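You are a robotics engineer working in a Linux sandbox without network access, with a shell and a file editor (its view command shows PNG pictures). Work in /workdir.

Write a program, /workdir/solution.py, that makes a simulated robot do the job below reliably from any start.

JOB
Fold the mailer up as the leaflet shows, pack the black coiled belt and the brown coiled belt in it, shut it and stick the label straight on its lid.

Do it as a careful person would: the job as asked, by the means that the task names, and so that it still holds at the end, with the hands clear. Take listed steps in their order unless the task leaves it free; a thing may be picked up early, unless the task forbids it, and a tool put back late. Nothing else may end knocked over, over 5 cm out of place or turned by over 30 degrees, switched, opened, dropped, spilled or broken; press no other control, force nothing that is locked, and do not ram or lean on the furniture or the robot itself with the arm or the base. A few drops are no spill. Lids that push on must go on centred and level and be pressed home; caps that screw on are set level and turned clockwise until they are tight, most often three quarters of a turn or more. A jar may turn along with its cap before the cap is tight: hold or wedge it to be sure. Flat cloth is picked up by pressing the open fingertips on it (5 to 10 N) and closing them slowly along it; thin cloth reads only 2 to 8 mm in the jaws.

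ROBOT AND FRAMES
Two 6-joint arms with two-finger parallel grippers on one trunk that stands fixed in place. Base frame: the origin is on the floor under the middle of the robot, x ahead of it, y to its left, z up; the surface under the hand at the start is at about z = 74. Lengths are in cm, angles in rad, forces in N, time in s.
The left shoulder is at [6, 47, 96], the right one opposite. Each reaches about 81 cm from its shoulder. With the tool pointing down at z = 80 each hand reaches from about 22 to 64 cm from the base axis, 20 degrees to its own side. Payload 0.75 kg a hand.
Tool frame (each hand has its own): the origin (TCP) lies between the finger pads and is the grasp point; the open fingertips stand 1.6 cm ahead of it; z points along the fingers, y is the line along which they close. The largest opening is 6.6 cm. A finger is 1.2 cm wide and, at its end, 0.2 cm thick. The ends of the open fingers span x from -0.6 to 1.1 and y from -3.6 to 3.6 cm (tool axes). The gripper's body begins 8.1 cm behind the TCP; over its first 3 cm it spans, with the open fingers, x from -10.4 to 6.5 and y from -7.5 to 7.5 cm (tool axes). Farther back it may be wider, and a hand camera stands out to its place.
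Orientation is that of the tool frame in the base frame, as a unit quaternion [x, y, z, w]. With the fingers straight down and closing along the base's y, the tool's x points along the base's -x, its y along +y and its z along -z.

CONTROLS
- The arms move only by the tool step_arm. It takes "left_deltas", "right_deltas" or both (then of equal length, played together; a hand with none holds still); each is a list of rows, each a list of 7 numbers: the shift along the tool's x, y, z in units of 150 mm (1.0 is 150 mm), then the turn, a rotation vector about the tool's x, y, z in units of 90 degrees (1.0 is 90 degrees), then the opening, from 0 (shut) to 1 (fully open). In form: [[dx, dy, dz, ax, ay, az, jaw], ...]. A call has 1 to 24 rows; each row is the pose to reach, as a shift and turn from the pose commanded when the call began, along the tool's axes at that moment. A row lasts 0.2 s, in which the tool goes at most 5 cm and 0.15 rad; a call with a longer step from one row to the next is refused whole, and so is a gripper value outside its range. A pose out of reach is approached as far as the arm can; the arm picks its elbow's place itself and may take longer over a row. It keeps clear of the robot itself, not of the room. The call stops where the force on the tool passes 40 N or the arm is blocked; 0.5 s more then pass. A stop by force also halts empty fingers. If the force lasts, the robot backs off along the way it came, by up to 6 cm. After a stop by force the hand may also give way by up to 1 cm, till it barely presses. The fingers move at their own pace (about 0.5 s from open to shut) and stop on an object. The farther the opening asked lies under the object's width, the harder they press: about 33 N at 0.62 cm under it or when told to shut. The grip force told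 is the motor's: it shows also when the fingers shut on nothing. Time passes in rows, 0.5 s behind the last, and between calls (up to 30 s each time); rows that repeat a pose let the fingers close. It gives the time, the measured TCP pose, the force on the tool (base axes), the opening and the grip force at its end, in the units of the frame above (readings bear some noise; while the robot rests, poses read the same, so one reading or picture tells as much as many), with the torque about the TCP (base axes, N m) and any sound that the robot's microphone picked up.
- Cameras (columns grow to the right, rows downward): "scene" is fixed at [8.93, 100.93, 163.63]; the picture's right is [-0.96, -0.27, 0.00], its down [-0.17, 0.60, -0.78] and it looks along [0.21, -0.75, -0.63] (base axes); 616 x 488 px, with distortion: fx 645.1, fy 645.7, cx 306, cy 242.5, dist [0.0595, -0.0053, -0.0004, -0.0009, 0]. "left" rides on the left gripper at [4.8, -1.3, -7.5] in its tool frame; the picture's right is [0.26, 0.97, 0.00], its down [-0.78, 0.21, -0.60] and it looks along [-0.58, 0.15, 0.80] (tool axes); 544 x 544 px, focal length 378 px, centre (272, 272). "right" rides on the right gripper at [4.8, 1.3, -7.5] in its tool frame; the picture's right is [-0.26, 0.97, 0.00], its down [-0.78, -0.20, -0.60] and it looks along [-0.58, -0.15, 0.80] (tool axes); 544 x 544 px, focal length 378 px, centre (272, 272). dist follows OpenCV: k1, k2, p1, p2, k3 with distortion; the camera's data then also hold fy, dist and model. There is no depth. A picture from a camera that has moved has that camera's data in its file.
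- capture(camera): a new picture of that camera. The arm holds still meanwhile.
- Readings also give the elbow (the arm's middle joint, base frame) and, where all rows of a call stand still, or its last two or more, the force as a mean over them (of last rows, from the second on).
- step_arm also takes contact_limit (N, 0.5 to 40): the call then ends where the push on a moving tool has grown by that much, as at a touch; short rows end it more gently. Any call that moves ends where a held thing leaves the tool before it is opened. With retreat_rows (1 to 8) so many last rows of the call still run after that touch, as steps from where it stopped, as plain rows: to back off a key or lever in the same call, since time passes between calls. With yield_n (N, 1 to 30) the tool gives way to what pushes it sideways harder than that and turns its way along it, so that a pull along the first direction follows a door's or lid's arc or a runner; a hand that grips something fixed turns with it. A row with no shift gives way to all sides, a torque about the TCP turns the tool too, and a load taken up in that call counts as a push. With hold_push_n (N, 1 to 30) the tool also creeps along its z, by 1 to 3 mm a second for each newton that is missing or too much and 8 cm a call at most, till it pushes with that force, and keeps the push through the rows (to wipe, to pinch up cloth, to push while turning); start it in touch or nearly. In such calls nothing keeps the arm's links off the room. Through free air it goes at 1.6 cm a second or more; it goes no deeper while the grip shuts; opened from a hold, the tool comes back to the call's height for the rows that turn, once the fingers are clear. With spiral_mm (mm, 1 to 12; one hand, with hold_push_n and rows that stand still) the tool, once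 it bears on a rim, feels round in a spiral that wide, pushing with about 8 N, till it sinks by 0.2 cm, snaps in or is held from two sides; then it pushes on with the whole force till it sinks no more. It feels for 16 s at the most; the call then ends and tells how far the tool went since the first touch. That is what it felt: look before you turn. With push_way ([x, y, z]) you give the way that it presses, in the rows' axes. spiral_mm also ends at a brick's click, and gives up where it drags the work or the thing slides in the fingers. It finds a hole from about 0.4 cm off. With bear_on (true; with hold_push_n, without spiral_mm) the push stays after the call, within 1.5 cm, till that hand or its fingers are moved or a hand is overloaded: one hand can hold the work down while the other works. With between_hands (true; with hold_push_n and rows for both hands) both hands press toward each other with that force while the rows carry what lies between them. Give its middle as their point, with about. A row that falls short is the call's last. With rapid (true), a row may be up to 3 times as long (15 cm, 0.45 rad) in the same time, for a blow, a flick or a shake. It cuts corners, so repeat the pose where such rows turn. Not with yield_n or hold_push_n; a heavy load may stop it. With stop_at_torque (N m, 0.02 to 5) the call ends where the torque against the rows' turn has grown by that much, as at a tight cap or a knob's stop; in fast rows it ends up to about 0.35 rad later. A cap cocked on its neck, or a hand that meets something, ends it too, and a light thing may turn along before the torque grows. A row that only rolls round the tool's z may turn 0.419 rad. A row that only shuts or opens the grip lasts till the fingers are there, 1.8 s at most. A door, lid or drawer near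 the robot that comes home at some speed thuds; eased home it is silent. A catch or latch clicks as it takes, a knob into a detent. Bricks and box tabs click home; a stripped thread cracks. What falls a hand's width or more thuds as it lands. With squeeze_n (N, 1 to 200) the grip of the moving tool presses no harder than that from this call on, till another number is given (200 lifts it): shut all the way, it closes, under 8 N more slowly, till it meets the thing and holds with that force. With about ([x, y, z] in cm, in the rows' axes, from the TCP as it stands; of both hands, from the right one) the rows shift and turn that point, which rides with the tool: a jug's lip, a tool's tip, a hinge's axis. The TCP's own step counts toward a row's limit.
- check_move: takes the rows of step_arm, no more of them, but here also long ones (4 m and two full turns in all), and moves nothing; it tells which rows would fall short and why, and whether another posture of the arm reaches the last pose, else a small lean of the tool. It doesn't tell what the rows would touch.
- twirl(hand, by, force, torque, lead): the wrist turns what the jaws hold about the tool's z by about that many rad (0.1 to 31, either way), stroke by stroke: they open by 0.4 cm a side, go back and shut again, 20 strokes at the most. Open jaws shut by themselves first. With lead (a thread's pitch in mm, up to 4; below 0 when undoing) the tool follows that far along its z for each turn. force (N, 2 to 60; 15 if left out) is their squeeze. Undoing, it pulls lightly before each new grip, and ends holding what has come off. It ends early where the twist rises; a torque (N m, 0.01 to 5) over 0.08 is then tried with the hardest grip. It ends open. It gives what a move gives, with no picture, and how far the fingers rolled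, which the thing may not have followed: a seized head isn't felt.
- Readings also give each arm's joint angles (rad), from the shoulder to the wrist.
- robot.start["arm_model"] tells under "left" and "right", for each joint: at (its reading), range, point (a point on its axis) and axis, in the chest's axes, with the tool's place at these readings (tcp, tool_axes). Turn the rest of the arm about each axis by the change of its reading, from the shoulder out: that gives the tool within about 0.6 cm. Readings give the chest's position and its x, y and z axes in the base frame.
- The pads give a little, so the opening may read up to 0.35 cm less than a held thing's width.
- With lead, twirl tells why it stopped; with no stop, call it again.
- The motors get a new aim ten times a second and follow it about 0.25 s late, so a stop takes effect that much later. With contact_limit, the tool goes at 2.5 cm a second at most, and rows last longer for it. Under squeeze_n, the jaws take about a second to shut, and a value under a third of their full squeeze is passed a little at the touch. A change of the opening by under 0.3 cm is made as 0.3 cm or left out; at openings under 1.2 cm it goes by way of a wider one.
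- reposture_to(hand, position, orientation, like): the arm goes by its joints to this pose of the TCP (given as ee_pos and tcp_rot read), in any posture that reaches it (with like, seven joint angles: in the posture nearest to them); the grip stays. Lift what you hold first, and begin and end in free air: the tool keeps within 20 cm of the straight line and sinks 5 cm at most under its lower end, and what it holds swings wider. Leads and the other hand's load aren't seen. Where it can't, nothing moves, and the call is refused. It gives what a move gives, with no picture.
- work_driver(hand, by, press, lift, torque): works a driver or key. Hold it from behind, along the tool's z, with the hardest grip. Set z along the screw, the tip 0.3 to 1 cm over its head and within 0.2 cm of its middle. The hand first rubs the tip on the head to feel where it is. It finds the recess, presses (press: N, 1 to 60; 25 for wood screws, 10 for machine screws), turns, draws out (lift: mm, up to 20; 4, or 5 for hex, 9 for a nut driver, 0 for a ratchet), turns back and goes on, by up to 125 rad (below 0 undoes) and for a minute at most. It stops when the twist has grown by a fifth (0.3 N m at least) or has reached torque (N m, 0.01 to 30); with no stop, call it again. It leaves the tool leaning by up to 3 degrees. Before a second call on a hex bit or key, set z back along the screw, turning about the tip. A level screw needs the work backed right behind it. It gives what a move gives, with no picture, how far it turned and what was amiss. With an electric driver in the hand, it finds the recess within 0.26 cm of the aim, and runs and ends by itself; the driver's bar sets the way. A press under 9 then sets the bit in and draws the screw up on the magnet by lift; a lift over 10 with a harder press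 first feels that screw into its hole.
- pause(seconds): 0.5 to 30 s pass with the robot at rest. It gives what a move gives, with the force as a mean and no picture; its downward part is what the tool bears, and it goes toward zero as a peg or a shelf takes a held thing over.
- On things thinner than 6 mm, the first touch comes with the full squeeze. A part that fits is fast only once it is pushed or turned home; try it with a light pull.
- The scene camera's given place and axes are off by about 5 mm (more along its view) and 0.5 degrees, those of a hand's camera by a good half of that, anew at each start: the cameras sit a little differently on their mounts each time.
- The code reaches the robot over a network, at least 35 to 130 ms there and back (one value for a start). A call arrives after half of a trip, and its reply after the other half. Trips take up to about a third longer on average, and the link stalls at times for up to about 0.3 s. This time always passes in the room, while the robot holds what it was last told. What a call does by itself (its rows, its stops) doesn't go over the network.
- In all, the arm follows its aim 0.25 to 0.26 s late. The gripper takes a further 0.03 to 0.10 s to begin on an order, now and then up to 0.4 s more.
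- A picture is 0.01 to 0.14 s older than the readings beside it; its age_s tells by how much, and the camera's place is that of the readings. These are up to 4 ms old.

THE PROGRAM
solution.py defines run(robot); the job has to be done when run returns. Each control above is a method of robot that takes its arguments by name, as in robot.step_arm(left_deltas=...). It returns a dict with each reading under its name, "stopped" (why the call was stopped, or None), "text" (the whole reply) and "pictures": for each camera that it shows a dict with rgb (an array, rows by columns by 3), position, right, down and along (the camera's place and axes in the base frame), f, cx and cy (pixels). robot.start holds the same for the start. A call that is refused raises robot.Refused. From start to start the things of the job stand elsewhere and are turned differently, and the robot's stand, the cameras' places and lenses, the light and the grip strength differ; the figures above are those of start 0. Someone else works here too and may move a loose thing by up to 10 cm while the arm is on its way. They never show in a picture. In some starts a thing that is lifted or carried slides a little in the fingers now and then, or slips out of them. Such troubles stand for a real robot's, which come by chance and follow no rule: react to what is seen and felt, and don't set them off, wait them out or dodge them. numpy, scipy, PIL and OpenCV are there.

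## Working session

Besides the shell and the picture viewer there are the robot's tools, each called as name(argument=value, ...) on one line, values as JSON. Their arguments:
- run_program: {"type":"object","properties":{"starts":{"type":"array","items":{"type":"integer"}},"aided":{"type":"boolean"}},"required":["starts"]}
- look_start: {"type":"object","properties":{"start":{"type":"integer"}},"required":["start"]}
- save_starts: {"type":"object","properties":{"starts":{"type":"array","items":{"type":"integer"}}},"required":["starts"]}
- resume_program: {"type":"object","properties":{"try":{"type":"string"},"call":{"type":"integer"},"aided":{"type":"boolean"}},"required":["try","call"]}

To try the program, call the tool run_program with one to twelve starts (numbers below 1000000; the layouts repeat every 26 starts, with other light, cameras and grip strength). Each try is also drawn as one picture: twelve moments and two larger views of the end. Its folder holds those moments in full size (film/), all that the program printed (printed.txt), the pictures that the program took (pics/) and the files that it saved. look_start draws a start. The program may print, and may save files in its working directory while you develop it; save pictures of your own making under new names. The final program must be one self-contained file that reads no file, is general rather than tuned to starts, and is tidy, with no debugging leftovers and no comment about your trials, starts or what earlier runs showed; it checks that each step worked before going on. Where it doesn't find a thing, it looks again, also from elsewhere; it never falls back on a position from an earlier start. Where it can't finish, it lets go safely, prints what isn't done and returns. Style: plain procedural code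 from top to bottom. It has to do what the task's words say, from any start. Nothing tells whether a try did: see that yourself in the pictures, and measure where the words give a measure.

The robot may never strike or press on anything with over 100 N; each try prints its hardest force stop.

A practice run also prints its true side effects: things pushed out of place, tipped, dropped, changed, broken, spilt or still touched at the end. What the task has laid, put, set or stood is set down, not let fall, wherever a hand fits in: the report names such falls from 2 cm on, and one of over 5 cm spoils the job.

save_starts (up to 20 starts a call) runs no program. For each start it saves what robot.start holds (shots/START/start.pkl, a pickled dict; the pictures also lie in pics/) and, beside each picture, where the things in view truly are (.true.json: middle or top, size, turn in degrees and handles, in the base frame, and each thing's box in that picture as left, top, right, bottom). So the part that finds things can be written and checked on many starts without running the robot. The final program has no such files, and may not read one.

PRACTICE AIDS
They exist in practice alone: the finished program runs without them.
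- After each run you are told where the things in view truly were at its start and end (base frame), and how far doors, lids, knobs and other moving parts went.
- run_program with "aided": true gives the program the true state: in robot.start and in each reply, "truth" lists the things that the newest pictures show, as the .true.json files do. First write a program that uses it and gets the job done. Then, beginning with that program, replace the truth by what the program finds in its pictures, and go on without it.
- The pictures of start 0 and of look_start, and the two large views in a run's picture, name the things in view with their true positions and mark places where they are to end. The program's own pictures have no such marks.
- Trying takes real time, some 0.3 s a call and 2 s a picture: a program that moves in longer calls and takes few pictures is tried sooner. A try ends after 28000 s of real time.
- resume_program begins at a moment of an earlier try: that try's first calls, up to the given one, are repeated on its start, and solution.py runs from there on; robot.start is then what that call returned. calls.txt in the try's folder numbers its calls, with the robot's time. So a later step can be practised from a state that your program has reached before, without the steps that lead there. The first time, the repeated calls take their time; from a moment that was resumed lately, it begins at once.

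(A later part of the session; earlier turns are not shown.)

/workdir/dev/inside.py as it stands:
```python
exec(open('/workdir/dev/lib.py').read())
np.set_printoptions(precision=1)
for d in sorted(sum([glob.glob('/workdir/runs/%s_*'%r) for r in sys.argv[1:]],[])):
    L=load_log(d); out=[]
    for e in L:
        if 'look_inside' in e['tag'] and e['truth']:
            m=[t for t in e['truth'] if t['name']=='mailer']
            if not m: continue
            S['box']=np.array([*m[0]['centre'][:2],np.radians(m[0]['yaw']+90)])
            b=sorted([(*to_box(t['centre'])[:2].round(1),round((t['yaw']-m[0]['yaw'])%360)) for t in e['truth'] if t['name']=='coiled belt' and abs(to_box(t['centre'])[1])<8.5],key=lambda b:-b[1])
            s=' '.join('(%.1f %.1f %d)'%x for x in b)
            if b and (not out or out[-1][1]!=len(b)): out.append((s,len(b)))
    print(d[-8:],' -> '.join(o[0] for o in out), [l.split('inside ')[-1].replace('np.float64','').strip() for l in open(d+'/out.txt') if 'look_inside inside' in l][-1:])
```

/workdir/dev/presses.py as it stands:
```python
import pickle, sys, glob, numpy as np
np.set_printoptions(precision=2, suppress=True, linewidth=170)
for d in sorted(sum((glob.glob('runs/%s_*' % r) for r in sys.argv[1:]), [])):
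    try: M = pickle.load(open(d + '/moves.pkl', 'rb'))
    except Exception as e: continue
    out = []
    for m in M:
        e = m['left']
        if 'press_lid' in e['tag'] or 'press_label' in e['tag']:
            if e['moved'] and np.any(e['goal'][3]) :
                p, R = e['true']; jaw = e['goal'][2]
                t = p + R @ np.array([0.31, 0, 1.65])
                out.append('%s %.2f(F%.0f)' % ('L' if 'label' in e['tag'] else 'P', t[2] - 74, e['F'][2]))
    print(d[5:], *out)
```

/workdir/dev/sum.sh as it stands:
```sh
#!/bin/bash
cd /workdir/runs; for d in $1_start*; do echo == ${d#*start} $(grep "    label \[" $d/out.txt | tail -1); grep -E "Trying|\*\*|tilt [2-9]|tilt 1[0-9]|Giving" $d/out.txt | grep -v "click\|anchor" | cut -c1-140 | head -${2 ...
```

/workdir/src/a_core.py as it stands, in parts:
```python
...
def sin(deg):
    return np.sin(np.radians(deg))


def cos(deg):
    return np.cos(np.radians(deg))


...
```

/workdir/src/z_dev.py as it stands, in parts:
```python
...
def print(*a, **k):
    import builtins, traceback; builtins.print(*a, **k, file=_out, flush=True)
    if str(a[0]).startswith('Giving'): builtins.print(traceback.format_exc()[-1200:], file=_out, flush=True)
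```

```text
truly, at the end (base frame, cm): label middle [43.4, 5.1, 80.0], turned -69.0 degrees; mailer left wall top middle [39.3, 15.3, 80.0], turned to 93.2 degrees (shut 90.0, open 0.0); mailer left outer wall middle [39.2, 15.6, 77.1], turned to 89.5 degrees (shut 90.0, open 0.0); coiled belt middle [48.4, 30.8, 74.9], turned -130.0 degrees; mailer left inner wall middle [39.5, 14.9, 77.1], turned to 86.1 degrees (shut 90.0, open 0.0); mailer left lid wing middle [39.9, 14.2, 77.7], turned to 99.9 degrees (shut 90.0, open 0.0); mailer lid middle [42.3, 7.3, 79.8], turned to 91.5 degrees (shut 90.0, open 0.0); label feeder middle [58.8, -35.7, 77.7], turned -95.0 degrees; mailer front wall middle [37.4, 5.5, 77.1], turned to 89.2 degrees (shut 90.0, open 0.0); mailer tuck flap middle [37.7, 5.6, 77.0], turned to 88.1 degrees (shut 90.0, open 0.0); mailer back wall middle [47.1, 9.0, 77.1], turned to 91.2 degrees (shut 90.0, open 0.0); floor fan vanes middle [42.6, 77.2, 99.0], turned to 0.0 degrees (shut 0.0, open 180.0); mailer right wall top middle [45.2, -0.7, 80.0], turned to 94.7 degrees (shut 90.0, open 0.0)
truly, parts that move: mailer right front ear turns from 90 (shut) to 0 (open) degrees: -0 at the start, -22.6 to 138 on the way, 89.4 at the end; mailer right outer wall turns from 90 (shut) to 0 (open) degrees: -0 at the start, -6.6 to 90.4 on the way, 89.6 at the end; mailer right wall top turns from 90 (shut) to 0 (open) degrees: -0 at the start, -0.9 to 99 on the way, 94.7 at the end; mailer right inner wall turns from 90 (shut) to 0 (open) degrees: -0 at the start, -0 to 109.3 on the way, 84.5 at the end; mailer front wall turns from 90 (shut) to 0 (open) degrees: 0 at the start, 0 to 144.5 on the way, 89.2 at the end; mailer right back ear turns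 from 90 (shut) to 0 (open) degrees: 0 at the start, -11.6 to 151.4 on the way, 89.5 at the end; mailer left wall top turns from 90 (shut) to 0 (open) degrees: -0 at the start, -0.1 to 94.9 on the way, 93.2 at the end; mailer left inner wall turns from 90 (shut) to 0 (open) degrees: -0 at the start, -0 to 110 on the way, 86.1 at the end

start 1020: the program ran to its end; ended at 1432 s after 535 calls; force stops 0; side effects: none; picture: runs/105_start1020/film.png
truly, at the start (base frame, cm): mailer middle [38.4, -1.3, 74.1], turned -83.0 degrees; coiled belt middle [36.1, 33.1, 74.9], turned -99.0 degrees; mailer inside top [38.8, -1.2, 74.3], turned -83.0 degrees; coiled belt middle [50.4, 21.1, 74.9], turned -51.0 degrees; label middle [61.4, -34.3, 81.5], turned -121.0 degrees; mailer right front ear middle [31.8, -12.8, 74.1], turned to -0.0 degrees (shut 90.0, open 0.0); mailer right outer wall middle [39.8, -13.0, 74.1], turned to -0.0 degrees (shut 90.0, open 0.0); mailer right wall top middle [40.2, -16.3, 74.1], turned to -0.0 degrees (shut 90.0, open 0.0); mailer right inner wall middle [40.5, -19.4, 74.1], turned to -0.0 degrees (shut 90.0, open 0.0); mailer front wall middle [30.4, -2.2, 74.1], turned to 0.0 degrees (shut 90.0, open 0.0); mailer right back ear middle [47.6, -11.0, 74.1], turned to 0.0 degrees (shut 90.0, open 0.0); mailer left inner wall middle [36.4, 16.9, 74.1], turned to -0.0 degrees (shut 90.0, open 0.0); mailer left wall top middle [36.7, 13.7, 74.1], turned to -0.0 degrees (shut 90.0, open 0.0); mailer back wall middle [46.5, -0.3, 74.1], turned to -0.0 degrees (shut 90.0, open 0.0); mailer left outer wall middle [37.1, 10.5, 74.1], turned to -0.0 degrees (shut 90.0, open 0.0); coiled belt middle [48.4, 30.8, 74.9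], turned -130.0 degrees
truly, at the end (base frame, cm): label middle [43.1, 5.7, 80.0], turned -75.0 degrees; mailer left wall top middle [40.3, 16.4, 80.1], turned to 89.7 degrees (shut 90.0, open 0.0); mailer left outer wall middle [40.2, 16.7, 77.1], turned to 89.5 degrees (shut 90.0, open 0.0); mailer left lid wing middle [40.7, 15.3, 77.7], turned to 99.3 degrees (shut 90.0, open 0.0); coiled belt middle [48.4, 30.8, 74.9], turned -130.0 degrees; mailer lid middle [42.5, 8.2, 79.8], turned to 91.5 degrees (shut 90.0, open 0.0); mailer front wall middle [37.4, 6.8, 77.1], turned to 89.3 degrees (shut 90.0, open 0.0); mailer tuck flap middle [37.7, 6.9, 77.0], turned to 88.1 degrees (shut 90.0, open 0.0); mailer back wall middle [47.4, 9.4, 77.1], turned to 91.2 degrees (shut 90.0, open 0.0); label feeder middle [65.2, -36.5, 77.7], turned -121.0 degrees; mailer right wall top middle [44.6, -0.1, 80.0], turned to 94.8 degrees (shut 90.0, open 0.0)
truly, parts that move: mailer right front ear turns from 90 (shut) to 0 (open) degrees: -0 at the start, -25.5 to 134.8 on the way, 89.4 at the end; mailer right outer wall turns from 90 (shut) to 0 (open) degrees: -0 at the start, -11.1 to 90.5 on the way, 89.6 at the end; mailer right wall top turns from 90 (shut) to 0 (open) degrees: -0 at the start, -1.1 to 99.2 on the way, 94.8 at the end; mailer right inner wall turns from 90 (shut) to 0 (open) degrees: -0 at the start, -0 to 110 on the way, 84.5 at the end; mailer front wall turns from 90 (shut) to 0 (open) degrees: 0 at the start, 0 to 145.6 on the way, 89.3 at the end; mailer right back ear turns from 90 (shut) to 0 (open) degrees: 0 at the start, -17.4 to 153.2 on the way, 89.5 at the end; mailer left inner wall turns from 90 (shut) to 0 (open) degrees: -0 at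 the start, -0 to 110.2 on the way, 89.6 at the end; mailer left wall top turns from 90 (shut) to 0 (open) degrees: -0 at the start, -0.1 to 97.7 on the way, 89.7 at the end

start 1021: the program ran to its end; ended at 1571 s after 602 calls; force stops 0; side effects: none; picture: runs/105_start1021/film.png
truly, at the start (base frame, cm): mailer middle [34.3, 11.7, 74.1], turned -101.0 degrees; coiled belt middle [29.0, 36.3, 74.9], turned -64.0 degrees; mailer inside top [34.7, 11.6, 74.3], turned -101.0 degrees; coiled belt middle [28.1, 56.9, 74.9], turned -73.0 degrees; label middle [55.5, -19.9, 81.5], turned -82.0 degrees; mailer right front ear middle [24.4, 2.8, 74.1], turned to -0.0 degrees (shut 90.0, open 0.0); mailer right outer wall middle [31.9, 0.2, 74.1], turned to -0.0 degrees (shut 90.0, open 0.0); mailer right wall top middle [31.3, -3.1, 74.1], turned to -0.0 degrees (shut 90.0, open 0.0); mailer front wall middle [26.4, 13.3, 74.1], turned to 0.0 degrees (shut 90.0, open 0.0); mailer right inner wall middle [30.7, -6.2, 74.1], turned to -0.0 degrees (shut 90.0, open 0.0); mailer right back ear middle [40.0, -0.4, 74.1], turned to 0.0 degrees (shut 90.0, open 0.0); mailer back wall middle [42.2, 10.1, 74.1], turned to -0.0 degrees (shut 90.0, open 0.0); coiled belt middle [43.4, 45.8, 74.9], turned -130.0 degrees; mailer left front ear middle [28.6, 23.8, 74.1], turned to -0.0 degrees (shut 90.0, open 0.0); mailer left inner wall middle [37.9, 29.6, 74.1], turned to -0.0 degrees (shut 90.0, open 0.0); mailer left outer wall middle [36.6, 23.3, 74.1], turned to -0.0 degrees (shut 90.0, open 0.0)
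truly, at the end (base frame, cm): label middle [41.7, 3.0, 80.0], turned -71.0 degrees; coiled belt middle [43.4, 45.8, 74.9], turned -130.0 degrees; mailer left wall top middle [38.0, 13.1, 80.0], turned to 93.5 degrees (shut 90.0, open 0.0); mailer left outer wall middle [37.8, 13.4, 77.1], turned to 89.5 degrees (shut 90.0, open 0.0); mailer left lid wing middle [38.4, 12.1, 77.7], turned to 98.9 degrees (shut 90.0, open 0.0); mailer lid middle [40.7, 5.1, 79.8], turned to 91.5 degrees (shut 90.0, open 0.0); mailer front wall middle [35.8, 3.4, 77.1], turned to 89.3 degrees (shut 90.0, open 0.0); mailer tuck flap middle [36.1, 3.5, 77.0], turned to 88.1 degrees (shut 90.0, open 0.0); mailer back wall middle [45.5, 6.7, 77.1], turned to 91.2 degrees (shut 90.0, open 0.0); mailer right wall top middle [43.4, -3.0, 80.0], turned to 93.6 degrees (shut 90.0, open 0.0); mailer right outer wall middle [43.5, -3.3, 77.1], turned to 89.5 degrees (shut 90.0, open 0.0); label feeder middle [59.8, -19.3, 77.7], turned -82.0 degrees; mailer right inner wall middle [43.3, -2.7, 77.1], turned to 85.7 degrees (shut 90.0, open 0.0)
truly, parts that move: mailer right front ear turns from 90 (shut) to 0 (open) degrees: -0 at the start, -25.4 to 139.8 on the way, 89.4 at the end; mailer right outer wall turns from 90 (shut) to 0 (open) degrees: -0 at the start, -8.3 to 90.4 on the way, 89.5 at the end; mailer right wall top turns from 90 (shut) to 0 (open) degrees: -0 at the start, -0.6 to 99 on the way, 93.6 at the end; mailer front wall turns from 90 (shut) to 0 (open) degrees: 0 at the start, 0 to 145.5 on the way, 89.3 at the end; mailer right inner wall turns from 90 (shut) to 0 (open) degrees: -0 at the start, -0 to 109.3 on the way, 85.7 at the end; mailer right back ear turns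 from 90 (shut) to 0 (open) degrees: 0 at the start, -14.8 to 152.7 on the way, 89.5 at the end; mailer back wall turns from 90 (shut) to 0 (open) degrees: -0 at the start, -0 to 143.1 on the way, 91.2 at the end; mailer left front ear turns from 90 (shut) to 0 (open) degrees: -0 at the start, -25.4 to 139.6 on the way, 89.4 at the end

start 1022: the program ran to its end; ended at 1623 s after 604 calls; force stops 0; side effects: none; picture: runs/105_start1022/film.png
truly, at the start (base frame, cm): mailer middle [30.3, -2.6, 74.1], turned -127.0 degrees; coiled belt middle [33.3, 37.0, 74.9], turned -69.0 degrees; mailer inside top [30.7, -2.8, 74.3], turned -127.0 degrees; coiled belt middle [54.1, 15.8, 74.9], turned 148.0 degrees; label middle [52.1, -27.5, 81.5], turned -100.0 degrees; mailer left front ear middle [30.4, 10.8, 74.1], turned to -0.0 degrees (shut 90.0, open 0.0); mailer right outer wall middle [23.3, -12.0, 74.1], turned to -0.0 degrees (shut 90.0, open 0.0); mailer right wall top middle [21.3, -14.7, 74.1], turned to -0.0 degrees (shut 90.0, open 0.0); mailer right back ear middle [30.3, -16.0, 74.1], turned to 0.0 degrees (shut 90.0, open 0.0); mailer front wall middle [23.9, 2.3, 74.1], turned to 0.0 degrees (shut 90.0, open 0.0); mailer right inner wall middle [19.4, -17.2, 74.1], turned to -0.0 degrees (shut 90.0, open 0.0); mailer left outer wall middle [37.4, 6.8, 74.1], turned to -0.0 degrees (shut 90.0, open 0.0); mailer right front ear middle [17.5, -6.4, 74.1], turned to -0.0 degrees (shut 90.0, open 0.0); mailer back wall middle [36.8, -7.5, 74.1], turned to -0.0 degrees (shut 90.0, open 0.0); mailer left wall top middle [39.4, 9.5, 74.1], turned to -0.0 degrees (shut 90.0, open 0.0); mailer left inner wall middle [41.3,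 12.0, 74.1], turned to -0.0 degrees (shut 90.0, open 0.0)
truly, at the end (base frame, cm): label middle [42.1, 4.5, 80.0], turned -74.0 degrees; mailer left wall top middle [39.0, 14.6, 80.1], turned to 89.6 degrees (shut 90.0, open 0.0); coiled belt middle [43.4, 25.8, 74.9], turned -130.0 degrees; mailer left outer wall middle [38.9, 14.9, 77.1], turned to 89.5 degrees (shut 90.0, open 0.0); mailer left lid wing middle [39.4, 13.5, 77.7], turned to 99.4 degrees (shut 90.0, open 0.0); floor fan vanes middle [37.6, 72.2, 99.0], turned to 0.0 degrees (shut 0.0, open 180.0); mailer lid middle [41.5, 6.4, 79.8], turned to 91.5 degrees (shut 90.0, open 0.0); label feeder middle [56.4, -28.3, 77.7], turned -100.0 degrees; mailer front wall middle [36.5, 4.9, 77.1], turned to 89.2 degrees (shut 90.0, open 0.0); mailer tuck flap middle [36.8, 5.0, 77.0], turned to 88.1 degrees (shut 90.0, open 0.0); mailer back wall middle [46.3, 7.9, 77.1], turned to 91.2 degrees (shut 90.0, open 0.0); mailer right wall top middle [43.9, -1.7, 80.0], turned to 94.8 degrees (shut 90.0, open 0.0)
truly, parts that move: mailer left front ear turns from 90 (shut) to 0 (open) degrees: -0 at the start, -23.7 to 139.5 on the way, 89.4 at the end; mailer right outer wall turns from 90 (shut) to 0 (open) degrees: -0 at the start, -11.8 to 90.4 on the way, 89.6 at the end; mailer right wall top turns from 90 (shut) to 0 (open) degrees: -0 at the start, -0.4 to 99.2 on the way, 94.8 at the end; mailer right back ear turns from 90 (shut) to 0 (open) degrees: 0 at the start, -17.9 to 153 on the way, 89.5 at the end; mailer front wall turns from 90 (shut) to 0 (open) degrees: 0 at the start, 0 to 144.9 on the way, 89.2 at the end; mailer right inner wall turns from 90 (shut) to 0 (open) degrees: -0 at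 the start, -0 to 109.6 on the way, 84.5 at the end; mailer left outer wall turns from 90 (shut) to 0 (open) degrees: -0 at the start, -1.1 to 91.4 on the way, 89.5 at the end; mailer right front ear turns from 90 (shut) to 0 (open) degrees: -0 at the start, -23.7 to 133.8 on the way, 89.4 at the end

start 1023: the program ran to its end; ended at 1560 s after 599 calls; force stops 0; side effects: none; picture: runs/105_start1023/film.png
truly, at the start (base frame, cm): mailer middle [35.7, 5.9, 74.1], turned -94.0 degrees; coiled belt middle [58.0, 30.3, 74.9], turned -62.0 degrees; mailer inside top [36.1, 5.9, 74.3], turned -94.0 degrees; coiled belt middle [61.2, 15.0, 74.9], turned -19.0 degrees; label middle [32.1, -29.2, 81.5], turned -97.0 degrees; mailer left front ear middle [28.4, 17.1, 74.1], turned to -0.0 degrees (shut 90.0, open 0.0); mailer right front ear middle [27.1, -4.3, 74.1], turned to -0.0 degrees (shut 90.0, open 0.0); mailer left outer wall middle [36.5, 17.7, 74.1], turned to -0.0 degrees (shut 90.0, open 0.0); mailer right outer wall middle [35.0, -5.9, 74.1], turned to -0.0 degrees (shut 90.0, open 0.0); mailer left wall top middle [36.7, 21.0, 74.1], turned to -0.0 degrees (shut 90.0, open 0.0); mailer right wall top middle [34.8, -9.1, 74.1], turned to -0.0 degrees (shut 90.0, open 0.0); mailer right inner wall middle [34.6, -12.3, 74.1], turned to -0.0 degrees (shut 90.0, open 0.0); mailer front wall middle [27.7, 6.4, 74.1], turned to 0.0 degrees (shut 90.0, open 0.0); mailer left inner wall middle [36.9, 24.2, 74.1], turned to -0.0 degrees (shut 90.0, open 0.0); mailer left back ear middle [44.3, 16.2, 74.1], turned to 0.0 degrees (shut 90.0, open 0.0); mailer right back ear middle [43.0, -5.3, 74.1], turned to 0.0 degrees (shut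 90.0, open 0.0)
truly, at the end (base frame, cm): label middle [42.7, 7.5, 80.0], turned -79.0 degrees; label feeder middle [36.4, -29.7, 77.7], turned -97.0 degrees; mailer left wall top middle [40.6, 17.9, 80.1], turned to 85.1 degrees (shut 90.0, open 0.0); coiled belt middle [43.4, 30.8, 74.9], turned -130.0 degrees; mailer left outer wall middle [40.5, 18.2, 77.1], turned to 89.5 degrees (shut 90.0, open 0.0); mailer left inner wall middle [40.7, 17.5, 77.2], turned to 94.2 degrees (shut 90.0, open 0.0); mailer left lid wing middle [40.9, 16.9, 77.7], turned to 95.2 degrees (shut 90.0, open 0.0); mailer lid middle [42.3, 9.5, 79.8], turned to 91.5 degrees (shut 90.0, open 0.0); mailer front wall middle [37.1, 8.6, 77.1], turned to 89.3 degrees (shut 90.0, open 0.0); mailer tuck flap middle [37.4, 8.6, 77.0], turned to 88.1 degrees (shut 90.0, open 0.0); mailer back wall middle [47.2, 10.5, 77.1], turned to 91.2 degrees (shut 90.0, open 0.0); floor fan vanes middle [37.6, 77.2, 99.0], turned to 0.0 degrees (shut 0.0, open 180.0); mailer right wall top middle [43.8, 1.2, 80.0], turned to 94.8 degrees (shut 90.0, open 0.0)
truly, parts that move: mailer left front ear turns from 90 (shut) to 0 (open) degrees: -0 at the start, -18 to 139.9 on the way, 89.4 at the end; mailer right front ear turns from 90 (shut) to 0 (open) degrees: -0 at the start, -18 to 137.1 on the way, 89.4 at the end; mailer left outer wall turns from 90 (shut) to 0 (open) degrees: -0 at the start, -1.4 to 90.7 on the way, 89.5 at the end; mailer right outer wall turns from 90 (shut) to 0 (open) degrees: -0 at the start, -11.9 to 90.4 on the way, 89.6 at the end; mailer left wall top turns from 90 (shut) to 0 (open) degrees: -0 at the start, -0.2 to 92.2 on the way, 85.1 at the end; mailer right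 wall top turns from 90 (shut) to 0 (open) degrees: -0 at the start, -0.5 to 99 on the way, 94.8 at the end; mailer right inner wall turns from 90 (shut) to 0 (open) degrees: -0 at the start, -0 to 109 on the way, 84.5 at the end; mailer front wall turns from 90 (shut) to 0 (open) degrees: 0 at the start, 0 to 142.8 on the way, 89.3 at the end

start 1024: the program ran to its end; ended at 1471 s after 545 calls; force stops 0; side effects: none; picture: runs/105_start1024/film.png
truly, at the start (base frame, cm): mailer middle [35.2, 0.5, 74.1], turned -118.0 degrees; coiled belt middle [58.6, 22.7, 74.9], turned 33.0 degrees; mailer inside top [35.5, 0.3, 74.3], turned -118.0 degrees; coiled belt middle [30.9, 26.8, 74.9], turned 33.0 degrees; label middle [56.8, -32.9, 81.5], turned -73.0 degrees; mailer left front ear middle [33.3, 13.7, 74.1], turned to -0.0 degrees (shut 90.0, open 0.0); mailer left outer wall middle [40.8, 10.9, 74.1], turned to -0.0 degrees (shut 90.0, open 0.0); mailer left wall top middle [42.4, 13.8, 74.1], turned to -0.0 degrees (shut 90.0, open 0.0); mailer right outer wall middle [29.6, -9.9, 74.1], turned to -0.0 degrees (shut 90.0, open 0.0); mailer right wall top middle [28.0, -12.8, 74.1], turned to -0.0 degrees (shut 90.0, open 0.0); mailer right front ear middle [23.1, -5.2, 74.1], turned to -0.0 degrees (shut 90.0, open 0.0); mailer front wall middle [28.1, 4.3, 74.1], turned to 0.0 degrees (shut 90.0, open 0.0); mailer left inner wall middle [43.9, 16.6, 74.1], turned to -0.0 degrees (shut 90.0, open 0.0); mailer right inner wall middle [26.5, -15.6, 74.1], turned to -0.0 degrees (shut 90.0, open 0.0); mailer right back ear middle [37.1, -12.7, 74.1], turned to 0.0 degrees (shut 90.0, open 0.0); mailer left back ear middle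 [47.3, 6.2, 74.1], turned to 0.0 degrees (shut 90.0, open 0.0)
truly, at the end (base frame, cm): label middle [43.3, 4.2, 80.0], turned -63.0 degrees; mailer left wall top middle [38.7, 14.0, 80.1], turned to 87.2 degrees (shut 90.0, open 0.0); coiled belt middle [48.4, 30.8, 74.9], turned -130.0 degrees; mailer left outer wall middle [38.6, 14.3, 77.1], turned to 89.5 degrees (shut 90.0, open 0.0); mailer left lid wing middle [39.4, 13.0, 77.7], turned to 99.3 degrees (shut 90.0, open 0.0); mailer lid middle [42.6, 6.4, 79.8], turned to 91.5 degrees (shut 90.0, open 0.0); mailer back wall middle [47.1, 8.7, 77.1], turned to 91.2 degrees (shut 90.0, open 0.0); mailer front wall middle [38.0, 4.0, 77.1], turned to 89.3 degrees (shut 90.0, open 0.0); mailer tuck flap middle [38.2, 4.1, 77.0], turned to 88.1 degrees (shut 90.0, open 0.0); label feeder middle [60.9, -31.7, 77.7], turned -73.0 degrees
truly, parts that move: mailer left front ear turns from 90 (shut) to 0 (open) degrees: -0 at the start, -18.9 to 142.4 on the way, 89.4 at the end; mailer left outer wall turns from 90 (shut) to 0 (open) degrees: -0 at the start, -0.8 to 91.2 on the way, 89.5 at the end; mailer left wall top turns from 90 (shut) to 0 (open) degrees: -0 at the start, -0.5 to 98.5 on the way, 87.2 at the end; mailer right outer wall turns from 90 (shut) to 0 (open) degrees: -0 at the start, -12.5 to 90.5 on the way, 89.6 at the end; mailer right wall top turns from 90 (shut) to 0 (open) degrees: -0 at the start, -0.4 to 99.3 on the way, 94.7 at the end; mailer right front ear turns from 90 (shut) to 0 (open) degrees: -0 at the start, -18.9 to 138.1 on the way, 89.4 at the end; mailer front wall turns from 90 (shut) to 0 (open) degrees: 0 at the start, 0 to 143.2 on the way, 89.3 at the end; mailer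 left inner wall turns from 90 (shut) to 0 (open) degrees: -0 at the start, -0.1 to 110.5 on the way, 92.1 at the end
```

```bash
cd /workdir && dev/sum.sh 105 14; python3 dev/inside.py 105 | cut -c1-100; python3 dev/presses.py 105
```

```text
== 1013
  ** calibrate/calibrate t=35 right hand out of reach, approac : row 17 (row 17: joint 6 at its end (1 is at the shoulder); short by 0.
  ** calibrate/calibrate t=36 right hand out of reach, approac : row 1 (row 1: joint 6 at its end (1 is at the shoulder); short by 1.5 
Trying to put the black belt aside: missed the black belt
Trying to put the black belt aside: the black belt has moved
  ** right_back_wall/travel t=1125 left hand out of reach, approach : row 12 (row 12: joint 2 at its end (1 is at the shoulder); short by 0.
Trying to pack the brown belt: the brown belt has moved
  ** pack_belt/pick_up_belt t=1799 stopped in row 8 (right hand) : the force on the tool passed its limit at 48 N (the readings are from 
Trying to pack the brown belt: stopped in row 8 (right hand): the force on the tool passed its limit at 48 N (the readings are from after th
  ** pack_belt/pick_up_belt t=1866 stopped in row 8 (right hand) : the force on the tool passed its limit at 48 N (the readings are from 
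Trying to pack the brown belt: stopped in row 8 (right hand): the force on the tool passed its limit at 48 N (the readings are from after th
  ** pack_belt/pick_up_belt t=1932 stopped in row 8 (right hand) : the force on the tool passed its limit at 50 N (the readings are from 
Trying to pack the brown belt: stopped in row 8 (right hand): the force on the tool passed its limit at 50 N (the readings are from after th
  ** pack_belt/pick_up_belt t=1999 stopped in row 8 (right hand) : the force on the tool passed its limit at 56 N (the readings are from 
Trying to pack the brown belt: stopped in row 8 (right hand): the force on the tool passed its limit at 56 N (the readings are from after th
== 1014 label [ 0.17 -2.17 6. ] 1 3 [79.8, 80.2]
== 1015 label [ 0.18 -2.18 6. ] 1 3 [79.8, 80.2]
Trying to stand the front wall up: pry front wall did not work
Trying to pack the brown belt: missed the brown belt
Trying to pack the brown belt: the brown belt has moved
== 1016 label [ 0.05 -2. 6. ] 0 3 [79.8, 80.2]
  ** move_belt/pick_up_belt t=102 stopped in row 4 (left hand) : the held thing left the tool; the commanded pose is now the measured o
Trying to put the black belt aside: a belt has slipped from the fingers
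  ** lift_side_wall/scoop t=651 stopped in row 6 (left hand) : the force on the tool passed its limit at 40 N (the readings are from 
Trying to lock the left wall: stopped in row 6 (left hand): the force on the tool passed its limit at 40 N (the readings are from after the 
  ** lift_side_wall/scoop t=731 stopped in row 6 (left hand) : the force on the tool passed its limit at 40 N (the readings are from 
Trying to lock the left wall: stopped in row 6 (left hand): the force on the tool passed its limit at 40 N (the readings are from after the 
  ** lift_side_wall/scoop t=810 stopped in row 6 (left hand) : the force on the tool passed its limit at 40 N (the readings are from 
Trying to lock the left wall: stopped in row 6 (left hand): the force on the tool passed its limit at 40 N (the readings are from after the 
== 1017 label [ 8.73 -15.63 0. ] 27 180 [74.0, 74.1]
Trying to stand the front wall up: pry front wall did not work
  ** stick_label/lay_label t=1654 heard : thud
  ** stick_label/lay_label t=1654 stopped in row 9 (left hand) : the force on the tool passed its limit at 99 N (the readings are from 
label_lid/stick_label t=1708 #637 |   AGREE -0.17 BOXERR [-17.8  27.5 -13.2] tilt 174
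label_lid/stick_label t=1719 #641 |   AGREE -0.19 BOXERR [-17.8  27.5 -13.2] tilt 174
label_lid/stick_label t=1731 #645 |   AGREE -0.16 BOXERR [-17.8  27.5 -13.2] tilt 174
label_lid/stick_label t=1743 #649 |   AGREE -0.16 BOXERR [-17.8  27.5 -13.2] tilt 174
Trying to stick the label on: the mailer is not seen clearly
label_lid/recover t=1769 #659 |   AGREE -0.20 BOXERR [-17.8  27.5 -13.2] ERR:tuck=64/96 tilt 174
label_lid/recover t=1779 #663 |   AGREE -0.25 BOXERR [-17.8  27.5 -13.2] tilt 174
label_lid/recover t=1789 #667 |   AGREE -0.25 BOXERR [-17.8  27.5 -13.2] tilt 174
label_lid/recover t=1798 #671 |   AGREE -0.25 BOXERR [-17.8  27.5 -13.2] tilt 174
Trying to see the mailer: the mailer is not seen clearly
label_lid/recover t=1818 #679 |   AGREE -0.17 BOXERR [-17.8  27.5 -13.2] tilt 174
== 1018 label [-0.1 -2.16 6. ] 1 3 [79.8, 80.2]
  ** lift_side_wall/scoop t=685 stopped in row 6 (left hand) : the force on the tool passed its limit at 40 N (the readings are from 
Trying to lock the left wall: stopped in row 6 (left hand): the force on the tool passed its limit at 40 N (the readings are from after the 
== 1019 label [ 0.29 -2.41 6. ] 1 3 [79.8, 80.2]
== 1020 label [ 0.04 -2.33 6. ] 1 3 [79.8, 80.2]
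== 1021 label [ 0.21 -2.25 6. ] 0 3 [79.8, 80.2]
  ** lower_into_mailer/travel t=1154 stopped in row 7 (left hand) : the held thing left the tool; the commanded pose is now the measured o
Trying to pack the brown belt: a belt has slipped from the fingers
Trying to pack the brown belt: the brown belt has moved
== 1022 label [ 0.23 -2.02 6. ] -1 3 [79.8, 80.2]
Trying to put the brown belt aside: missed the brown belt
Trying to put the brown belt aside: the brown belt has moved
== 1023 label [ 0.07 -2.03 6. ] 1 3 [79.8, 80.2]
Trying to pack the brown belt: missed the brown belt
Trying to pack the brown belt: the brown belt has moved
== 1024 label [-0.33 -2.31 6. ] 0 3 [79.8, 80.2]
tart1013 (1.2 3.1 278) ["{'black': (3.0)}"]
tart1014 (1.5 3.2 95) -> (1.6 3.3 95) (1.3 -3.3 89) ["{'black': (3.25), 'brown': (-3.25)}"]
tart1015 (1.0 3.6 104) -> (1.0 4.1 101) (0.9 -3.3 190) ["{'black': (4.25), 'brown': (-3.25)}"]
tart1016 (1.3 3.2 263) -> (1.2 3.4 262) (1.3 -3.5 84) ["{'black': (3.25), 'brown': (-3.25)}"]
tart1017 (0.9 3.3 266) -> (0.9 3.4 264) (1.0 -3.4 86) ["{'black': (3.25), 'brown': (-3.5)}"]
tart1018 (1.1 3.3 276) -> (1.1 3.4 276) (0.8 -3.3 264) ["{'black': (3.5), 'brown': (-3.25)}"]
tart1019 (1.0 3.4 270) -> (1.0 3.5 270) (1.1 -3.3 260) ["{'black': (3.25), 'brown': (-3.25)}"]
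tart1020 (1.2 3.2 97) -> (1.1 3.3 96) (1.3 -3.5 85) ["{'black': (3.25), 'brown': (-3.5)}"]
tart1021 (1.3 3.3 270) -> (1.3 3.4 268) (1.5 -3.5 81) ["{'black': (3.5), 'brown': (-3.25)}"]
tart1022 (1.1 3.3 275) -> (1.0 3.8 274) (1.0 -3.5 314) ["{'black': (3.5), 'brown': (-3.75)}"]
tart1023 (-0.1 2.8 96) -> (0.1 3.6 96) (0.6 -3.5 259) ["{'black': (3.5), 'brown': (-3.5)}"]
tart1024 (1.3 3.2 97) -> (1.4 3.6 95) (1.0 -3.5 269) ["{'black': (3.25), 'brown': (-3.75)}"]
105_start1013
105_start1014 P 5.78(F16) P 5.82(F14) L 5.88(F12) L 5.73(F14) L 5.56(F13)
105_start1015 P 6.02(F15) P 6.06(F17) L 6.08(F14) L 5.95(F14) L 5.81(F12)
105_start1016 P 5.96(F17) P 6.02(F16) L 6.01(F14) L 5.87(F12) L 5.73(F16)
105_start1017 P 5.94(F16) P 5.99(F17) L 4.06(F2) L 4.14(F2) L 3.80(F2)
105_start1018 P 6.10(F17) P 6.14(F15) L 6.17(F13) L 5.99(F15) L 5.88(F15)
105_start1019 P 5.95(F18) P 5.98(F18) L 6.04(F15) L 5.89(F15) L 5.77(F13)
105_start1020 P 6.11(F15) P 6.13(F14) L 6.21(F13) L 6.06(F13) L 5.88(F12)
105_start1021 P 5.88(F17) P 5.93(F14) L 5.97(F13) L 5.84(F10) L 5.69(F12)
105_start1022 P 6.05(F15) P 6.04(F18) L 6.13(F15) L 5.98(F12) L 5.87(F12)
105_start1023 P 5.98(F16) P 6.01(F19) L 6.03(F13) L 5.88(F13) L 5.74(F15)
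105_start1024 P 6.11(F16) P 6.12(F15) L 6.22(F14) L 6.04(F15) L 5.91(F14)
```

```bash
cd /workdir && tail -42 runs/105_start1017/out.txt | cut -c1-220
```

```text
label_lid/stick_label t=1708 #637 |   AGREE -0.17 BOXERR [-17.8  27.5 -13.2] tilt 174
    label [  8.73 -15.63   0.  ] 27 180 [74.0, 74.1]
label_lid/stick_label t=1719 #641 |   AGREE -0.19 BOXERR [-17.8  27.5 -13.2] tilt 174
    label [  8.73 -15.63   0.  ] 27 180 [74.0, 74.1]
label_lid/stick_label t=1731 #645 |   AGREE -0.16 BOXERR [-17.8  27.5 -13.2] tilt 174
    label [  8.73 -15.63   0.  ] 27 180 [74.0, 74.1]
label_lid/stick_label t=1743 #649 |   AGREE -0.16 BOXERR [-17.8  27.5 -13.2] tilt 174
    label [  8.73 -15.63   0.  ] 27 180 [74.0, 74.1]
Trying to stick the label on: the mailer is not seen clearly
label_lid/recover t=1769 #659 |   AGREE -0.20 BOXERR [-17.8  27.5 -13.2] ERR:tuck=64/96 tilt 174
    label [  8.73 -15.63   0.  ] 27 180 [74.0, 74.1]
label_lid/recover t=1779 #663 |   AGREE -0.25 BOXERR [-17.8  27.5 -13.2] tilt 174
    label [  8.73 -15.63   0.  ] 27 180 [74.0, 74.1]
label_lid/recover t=1789 #667 |   AGREE -0.25 BOXERR [-17.8  27.5 -13.2] tilt 174
    label [  8.73 -15.63   0.  ] 27 180 [74.0, 74.1]
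label_lid/recover t=1798 #671 |   AGREE -0.25 BOXERR [-17.8  27.5 -13.2] tilt 174
    label [  8.73 -15.63   0.  ] 27 180 [74.0, 74.1]
Trying to see the mailer: the mailer is not seen clearly
label_lid/recover t=1818 #679 |   AGREE -0.17 BOXERR [-17.8  27.5 -13.2] tilt 174
    label [  8.73 -15.63   0.  ] 27 180 [74.0, 74.1]
label_lid/recover t=1829 #683 |   AGREE -0.19 BOXERR [-17.8  27.5 -13.2] tilt 174
    label [  8.73 -15.63   0.  ] 27 180 [74.0, 74.1]
label_lid/recover t=1842 #687 |   AGREE -0.20 BOXERR [-17.8  27.5 -13.2] tilt 174
    label [  8.73 -15.63   0.  ] 27 180 [74.0, 74.1]
label_lid/recover t=1855 #691 |   AGREE -0.15 BOXERR [-17.8  27.5 -13.2] tilt 174
    label [  8.73 -15.63   0.  ] 27 180 [74.0, 74.1]
Trying to see the mailer: the mailer is not seen clearly
Giving up: the mailer is nowhere to be seen.  Not done: sticking the label on.
Traceback (most recent call last):
  File "solution.py", line 2412, in run
    steps[0][1]()
    ~~~~~~~~~~~^^
  File "solution.py", line 2403, in label_lid
    ensure('stick the label on', lambda: S['stuck'], stick_label)
    ~~~~~~^^^^^^^^^^^^^^^^^^^^^^^^^^^^^^^^^^^^^^^^^^^^^^^^^^^^^^^
  File "solution.py", line 2332, in ensure
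    recover()
    ~~~~~~~^^
  File "solution.py", line 2323, in recover
    raise Trouble('the mailer is nowhere to be seen')
<run_path>.Trouble: the mailer is nowhere to be seen
```

View /workdir/runs/105_start1017/film.png

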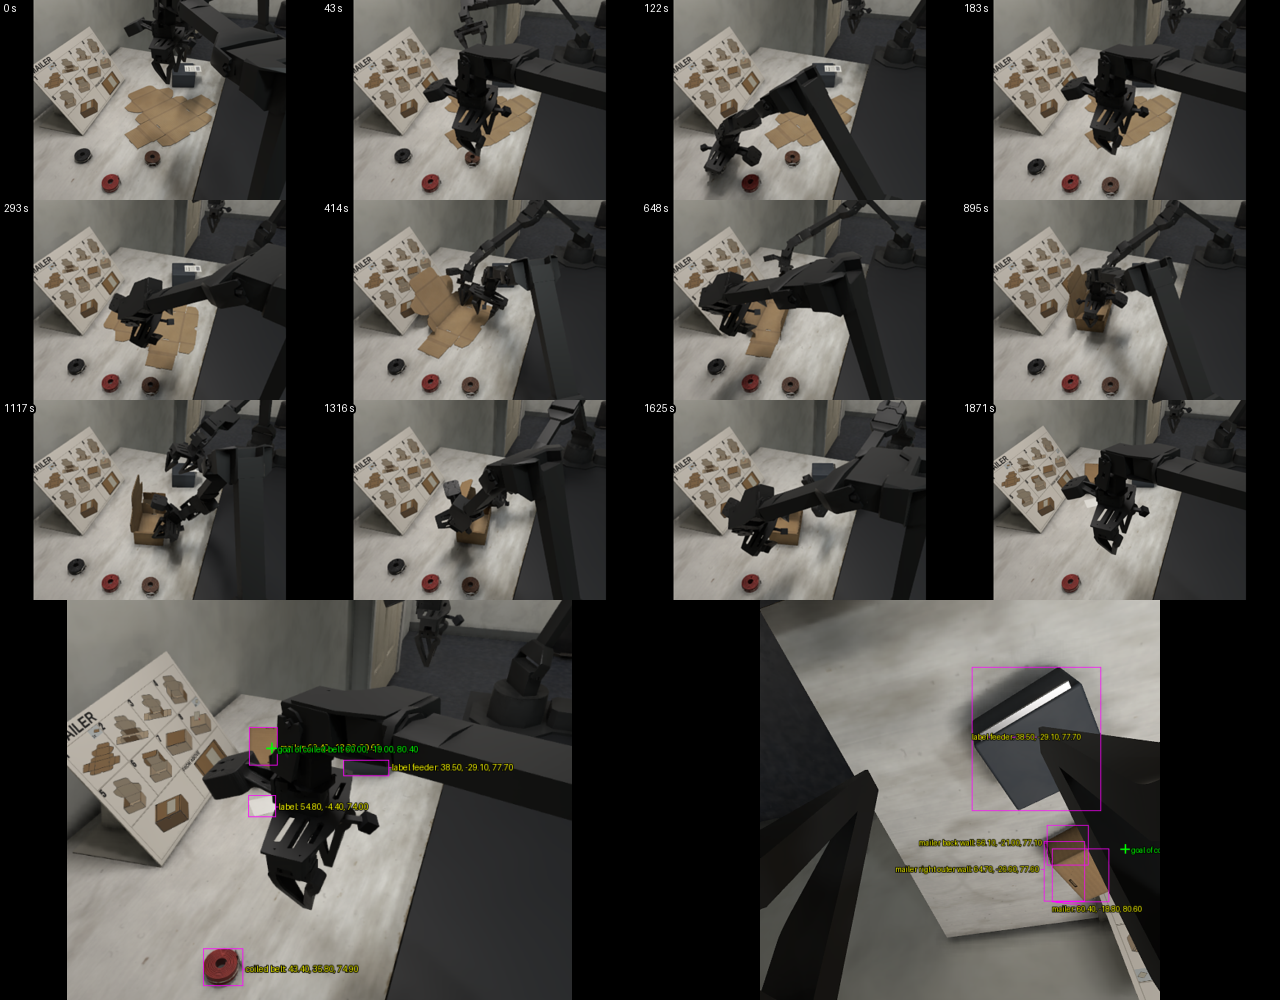

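```bash
cd /workdir && cat dev/mv.py; grep -n "t=1[56][0-9][0-9]" -A3 runs/105_start1017/out.txt | head -40 | cut -c1-200; python3 - <<'EOF'
import pickle, numpy as np
np.set_printoptions(precision=2, suppress=True, linewidth=200)
M = pickle.load(open('runs/105_start1017/moves.pkl','rb'))
for m in M:
    e=m['left']
    if 1625<e['t']<1675:
        b=e['box']; c,s=np.cos(b[2]),np.sin(b[2]); R=np.array([[c,-s,0],[s,c,0],[0,0,1]])
        row=[]
        for h in ('left','right'):
            x=m[h]; p,Rr=x['true']; t=(p+Rr@[0.31,0,1.65]-[b[0],b[1],74])@R
            g=(x['goal'][0]+x['goal'][1]@[0.31,0,1.65]-[b[0],b[1],74])@R
            row+= ['*' if x['moved'] else ' ', t, 'goal', g, 'F', np.array(x['F'])@R, 'gap %.2f'%x['gap']]
        print(e['call'], '%.0f'%e['t'], e['tag'][-28:], *row, str(e['stopped'])[:30])
EOF
```

```text
"""python3 dev/mv.py RUN CALL0 CALL1 [hand]: the logged moves"""
exec(open('/workdir/dev/lib.py').read())
M=pickle.load(open(rundir(sys.argv[1])+'/moves.pkl','rb')); a,b=int(sys.argv[2]),int(sys.argv[3]); np.set_printoptions(precision=1)
for m in M:
    for h in sys.argv[4:] or HANDS:
        e=m[h]
        if a<=e['call']<=b and (e['moved'] or sys.argv[4:]):
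            S['box']=e['box']; g=Pose(*e['goal']); p,R=e['true']; B=mirror(h)@box_axes().T
            tp=lambda p,R,j: mirror(h)@to_box(p+R@tip_in_tool(j,0))
            print('#%d'%e['call'],h[0],e['tag'].split('/')[-1][:14],'goal',tp(g.p,g.R,g.jaw),'off',tp(p,R,g.jaw)-tp(g.p,g.R,g.jaw),'push',(B@g.push).round(),'F',(B@np.array(e['F'])).round(),'gap %.1f'%e['gap'],'STOP' if e['stopped'] else '')
75:shut_lid/shut_mailer t=1516 #548 |  
76:shut_lid/shut_mailer t=1542 #559 | tuck=85 lw=98 
77-    hold/touch_down touch -0.01 0.6 -0.48
78-    shut_mailer/press_lid pressed 5.94
79-    hold/touch_down touch 0.1 0.9 -0.54
--
81:shut_lid/shut_mailer t=1583 #579 | tuck=85 lw=88 
82:label_lid/stick_label t=1602 #585 | rw=98  ERR:lw=89/98
83-    sight_label/fit_label label [0.12 0.   0.   1.43] 0.9
84-    stick_label/peel_label lean (36, -5)
85-    peel_label/fit_label label [ 0.3   0.12 -0.07  0.  ] 0.97
86:lay_label/sight_held_label t=1631 #597 | tuck=64  ERR:tuck=64/88 ERR:lw=88/98
87-    label [-0.29 -1.33 11.4 ] 0 34 [83.2, 87.6]
88-    sight_held_label/fit_label label [-1.35  0.12  0.16 -1.07] 0.79
89:  ** stick_label/lay_label t=1654 heard : thud
90:  ** stick_label/lay_label t=1654 stopped in row 9 (left hand) : the force on the tool passed its limit at 99 N (the readings are from 
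91-  ** anchor anchor/reposture_to
92-  ** anchor anchor/reposture_to
93-    press_label/touch_down touch -0.07 0.9 -0.82
594 1628 abel/sight_held_label/travel * [ 4.03  8.59 19.21] goal [ 4.35  8.55 19.31] F [-7.52  3.74  0.2 ] gap 6.61   [-1.42 -1.35 12.29] goal [-1.44 -1.6  12.2 ] F [-2.45 -6.09  1.1 ] gap 0.02 
596 1631 abel/sight_held_label/travel * [ 5.66  3.83 22.  ] goal [ 5.69  3.93 22.32] F [-8.42  4.68 -0.3 ] gap 6.61   [-1.42 -1.33 12.3 ] goal [-1.44 -1.6  12.2 ] F [-1.75 -4.92  1.4 ] gap 0.02 
598 1639 el_lid/stick_label/lay_label   [ 6.01  3.99 22.02] goal [ 6.    4.11 22.32] F [-6.46  3.87  0.7 ] gap 6.61 * [-1.12 -1.94  6.54] goal [-0.97 -1.75  6.87] F [-1.94 -3.23  2.9 ] gap 0.02 
599 1645 hold/touch_down/travel * [ 2.46 -1.75 15.82] goal [ 2.62 -1.92 15.88] F [ 5.22 -6.76 -1.8 ] gap 1.06   [-1.13 -1.94  6.45] goal [-0.97 -1.75  6.87] F [-1.21 -2.79  1.8 ] gap 0.02 
600 1647 hold/touch_down/travel * [ 2.44 -2.07  9.69] goal [ 2.5  -2.2   9.63] F [ 0.49 -0.95  2.2 ] gap 0.00   [-1.13 -1.94  6.43] goal [-0.97 -1.75  6.87] F [-1.5  -2.31  1.7 ] gap 0.02 
601 1648 lay_label/hold/touch_down * [ 2.46 -2.16  7.78] goal [ 2.5  -2.2   7.83] F [ 1.41 -1.38  2.6 ] gap 0.00   [-1.14 -1.94  6.42] goal [-0.97 -1.75  6.87] F [-0.6 -1.6  1.6] gap 0.02 
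602 1649 lay_label/hold/touch_down * [ 2.36 -2.11  6.52] goal [ 2.5  -2.2   6.38] F [1.43 0.78 4.1 ] gap 0.00   [-1.14 -1.94  6.41] goal [-0.97 -1.75  6.87] F [-1.5  -2.72  1.6 ] gap 0.02 
603 1650 stick_label/lay_label/hold * [ 2.33 -2.06  6.47] goal [ 2.5  -2.2   6.52] F [-0.17 -0.68 12.1 ] gap 0.00   [-1.15 -1.94  6.4 ] goal [-0.97 -1.75  6.87] F [-0.19 -2.01  1.  ] gap 0.02 
604 1651 el_lid/stick_label/lay_label   [ 2.26 -2.08  6.45] goal [ 2.5  -2.2   6.52] F [-0.12  0.34 11.3 ] gap 0.00 * [-0.74 -1.77  7.2 ] goal [-0.56 -1.75  7.58] F [ 0.34  0.95 -4.3 ] gap 1.64 
605 1654 el_lid/stick_label/lay_label   [ 1.8  -5.   12.98] goal [ 1.8  -5.   12.98] F [-0.1   0.44 -1.6 ] gap 0.00 * [-3.32 -1.8   7.77] goal [-3.32 -1.8   7.77] F [-3.61 -5.8   1.6 ] gap 1.60 stopped in row 9 (left hand): 
606 1655 el_lid/stick_label/lay_label * [ 2.34 -2.19  6.77] goal [ 2.5  -2.2   6.52] F [-0.05 -0.61  2.1 ] gap 0.00   [-3.3  -1.77  7.78] goal [-3.32 -1.8   7.77] F [-3.83 -6.26  0.9 ] gap 1.60 
607 1658 el_lid/stick_label/lay_label   [ 2.33 -2.1   6.66] goal [ 2.5  -2.2   6.52] F [-0.87 -0.19  1.3 ] gap 0.00 * [-5.09 -1.69  9.86] goal [-5.06 -1.75 10.58] F [ 4.94  7.84 -4.6 ] gap 1.60 
608 1659 lay_label/release/lift_off * [ 2.67 -2.45 10.62] goal [ 2.5  -2.2   9.52] F [-0.12 -0.9  -3.9 ] gap 0.00   [-5.11 -1.7   9.87] goal [-5.06 -1.75 10.58] F [ 4.53  7.01 -5.1 ] gap 1.60 
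610 1666 lay_label/park/travel   [ 2.76 -2.52 10.91] goal [ 2.5  -2.2   9.52] F [ 0.83 -1.24 -3.5 ] gap 0.00 * [-25.52 -39.63  25.56] goal [-25.41 -39.58  25.35] F [4.17 0.61 1.  ] gap 6.61 
611 1666 lay_label/park/travel   [ 2.77 -2.53 10.94] goal [ 2.5  -2.2   9.52] F [ 1.67  0.1  -3.7 ] gap 0.00 * [-25.53 -39.71  25.52] goal [-25.41 -39.58  25.35] F [3.85 1.41 1.3 ] gap 6.61 
613 1673 ress_label/touch_down/travel * [ 3.05 -2.24  9.21] goal [ 3.  -2.2  9.3] F [-3.69  7.51 -0.1 ] gap 3.46   [-25.61 -39.72  25.49] goal [-25.41 -39.58  25.35] F [2.79 2.09 0.5 ] gap 6.61 
614 1674 label/press_label/touch_down * [ 3.05 -2.2   7.43] goal [ 3.  -2.2  7.5] F [ 1.29 -1.87  2.1 ] gap 3.46   [-25.62 -39.72  25.48] goal [-25.41 -39.58  25.35] F [2.18 0.49 0.1 ] gap 6.61 
```

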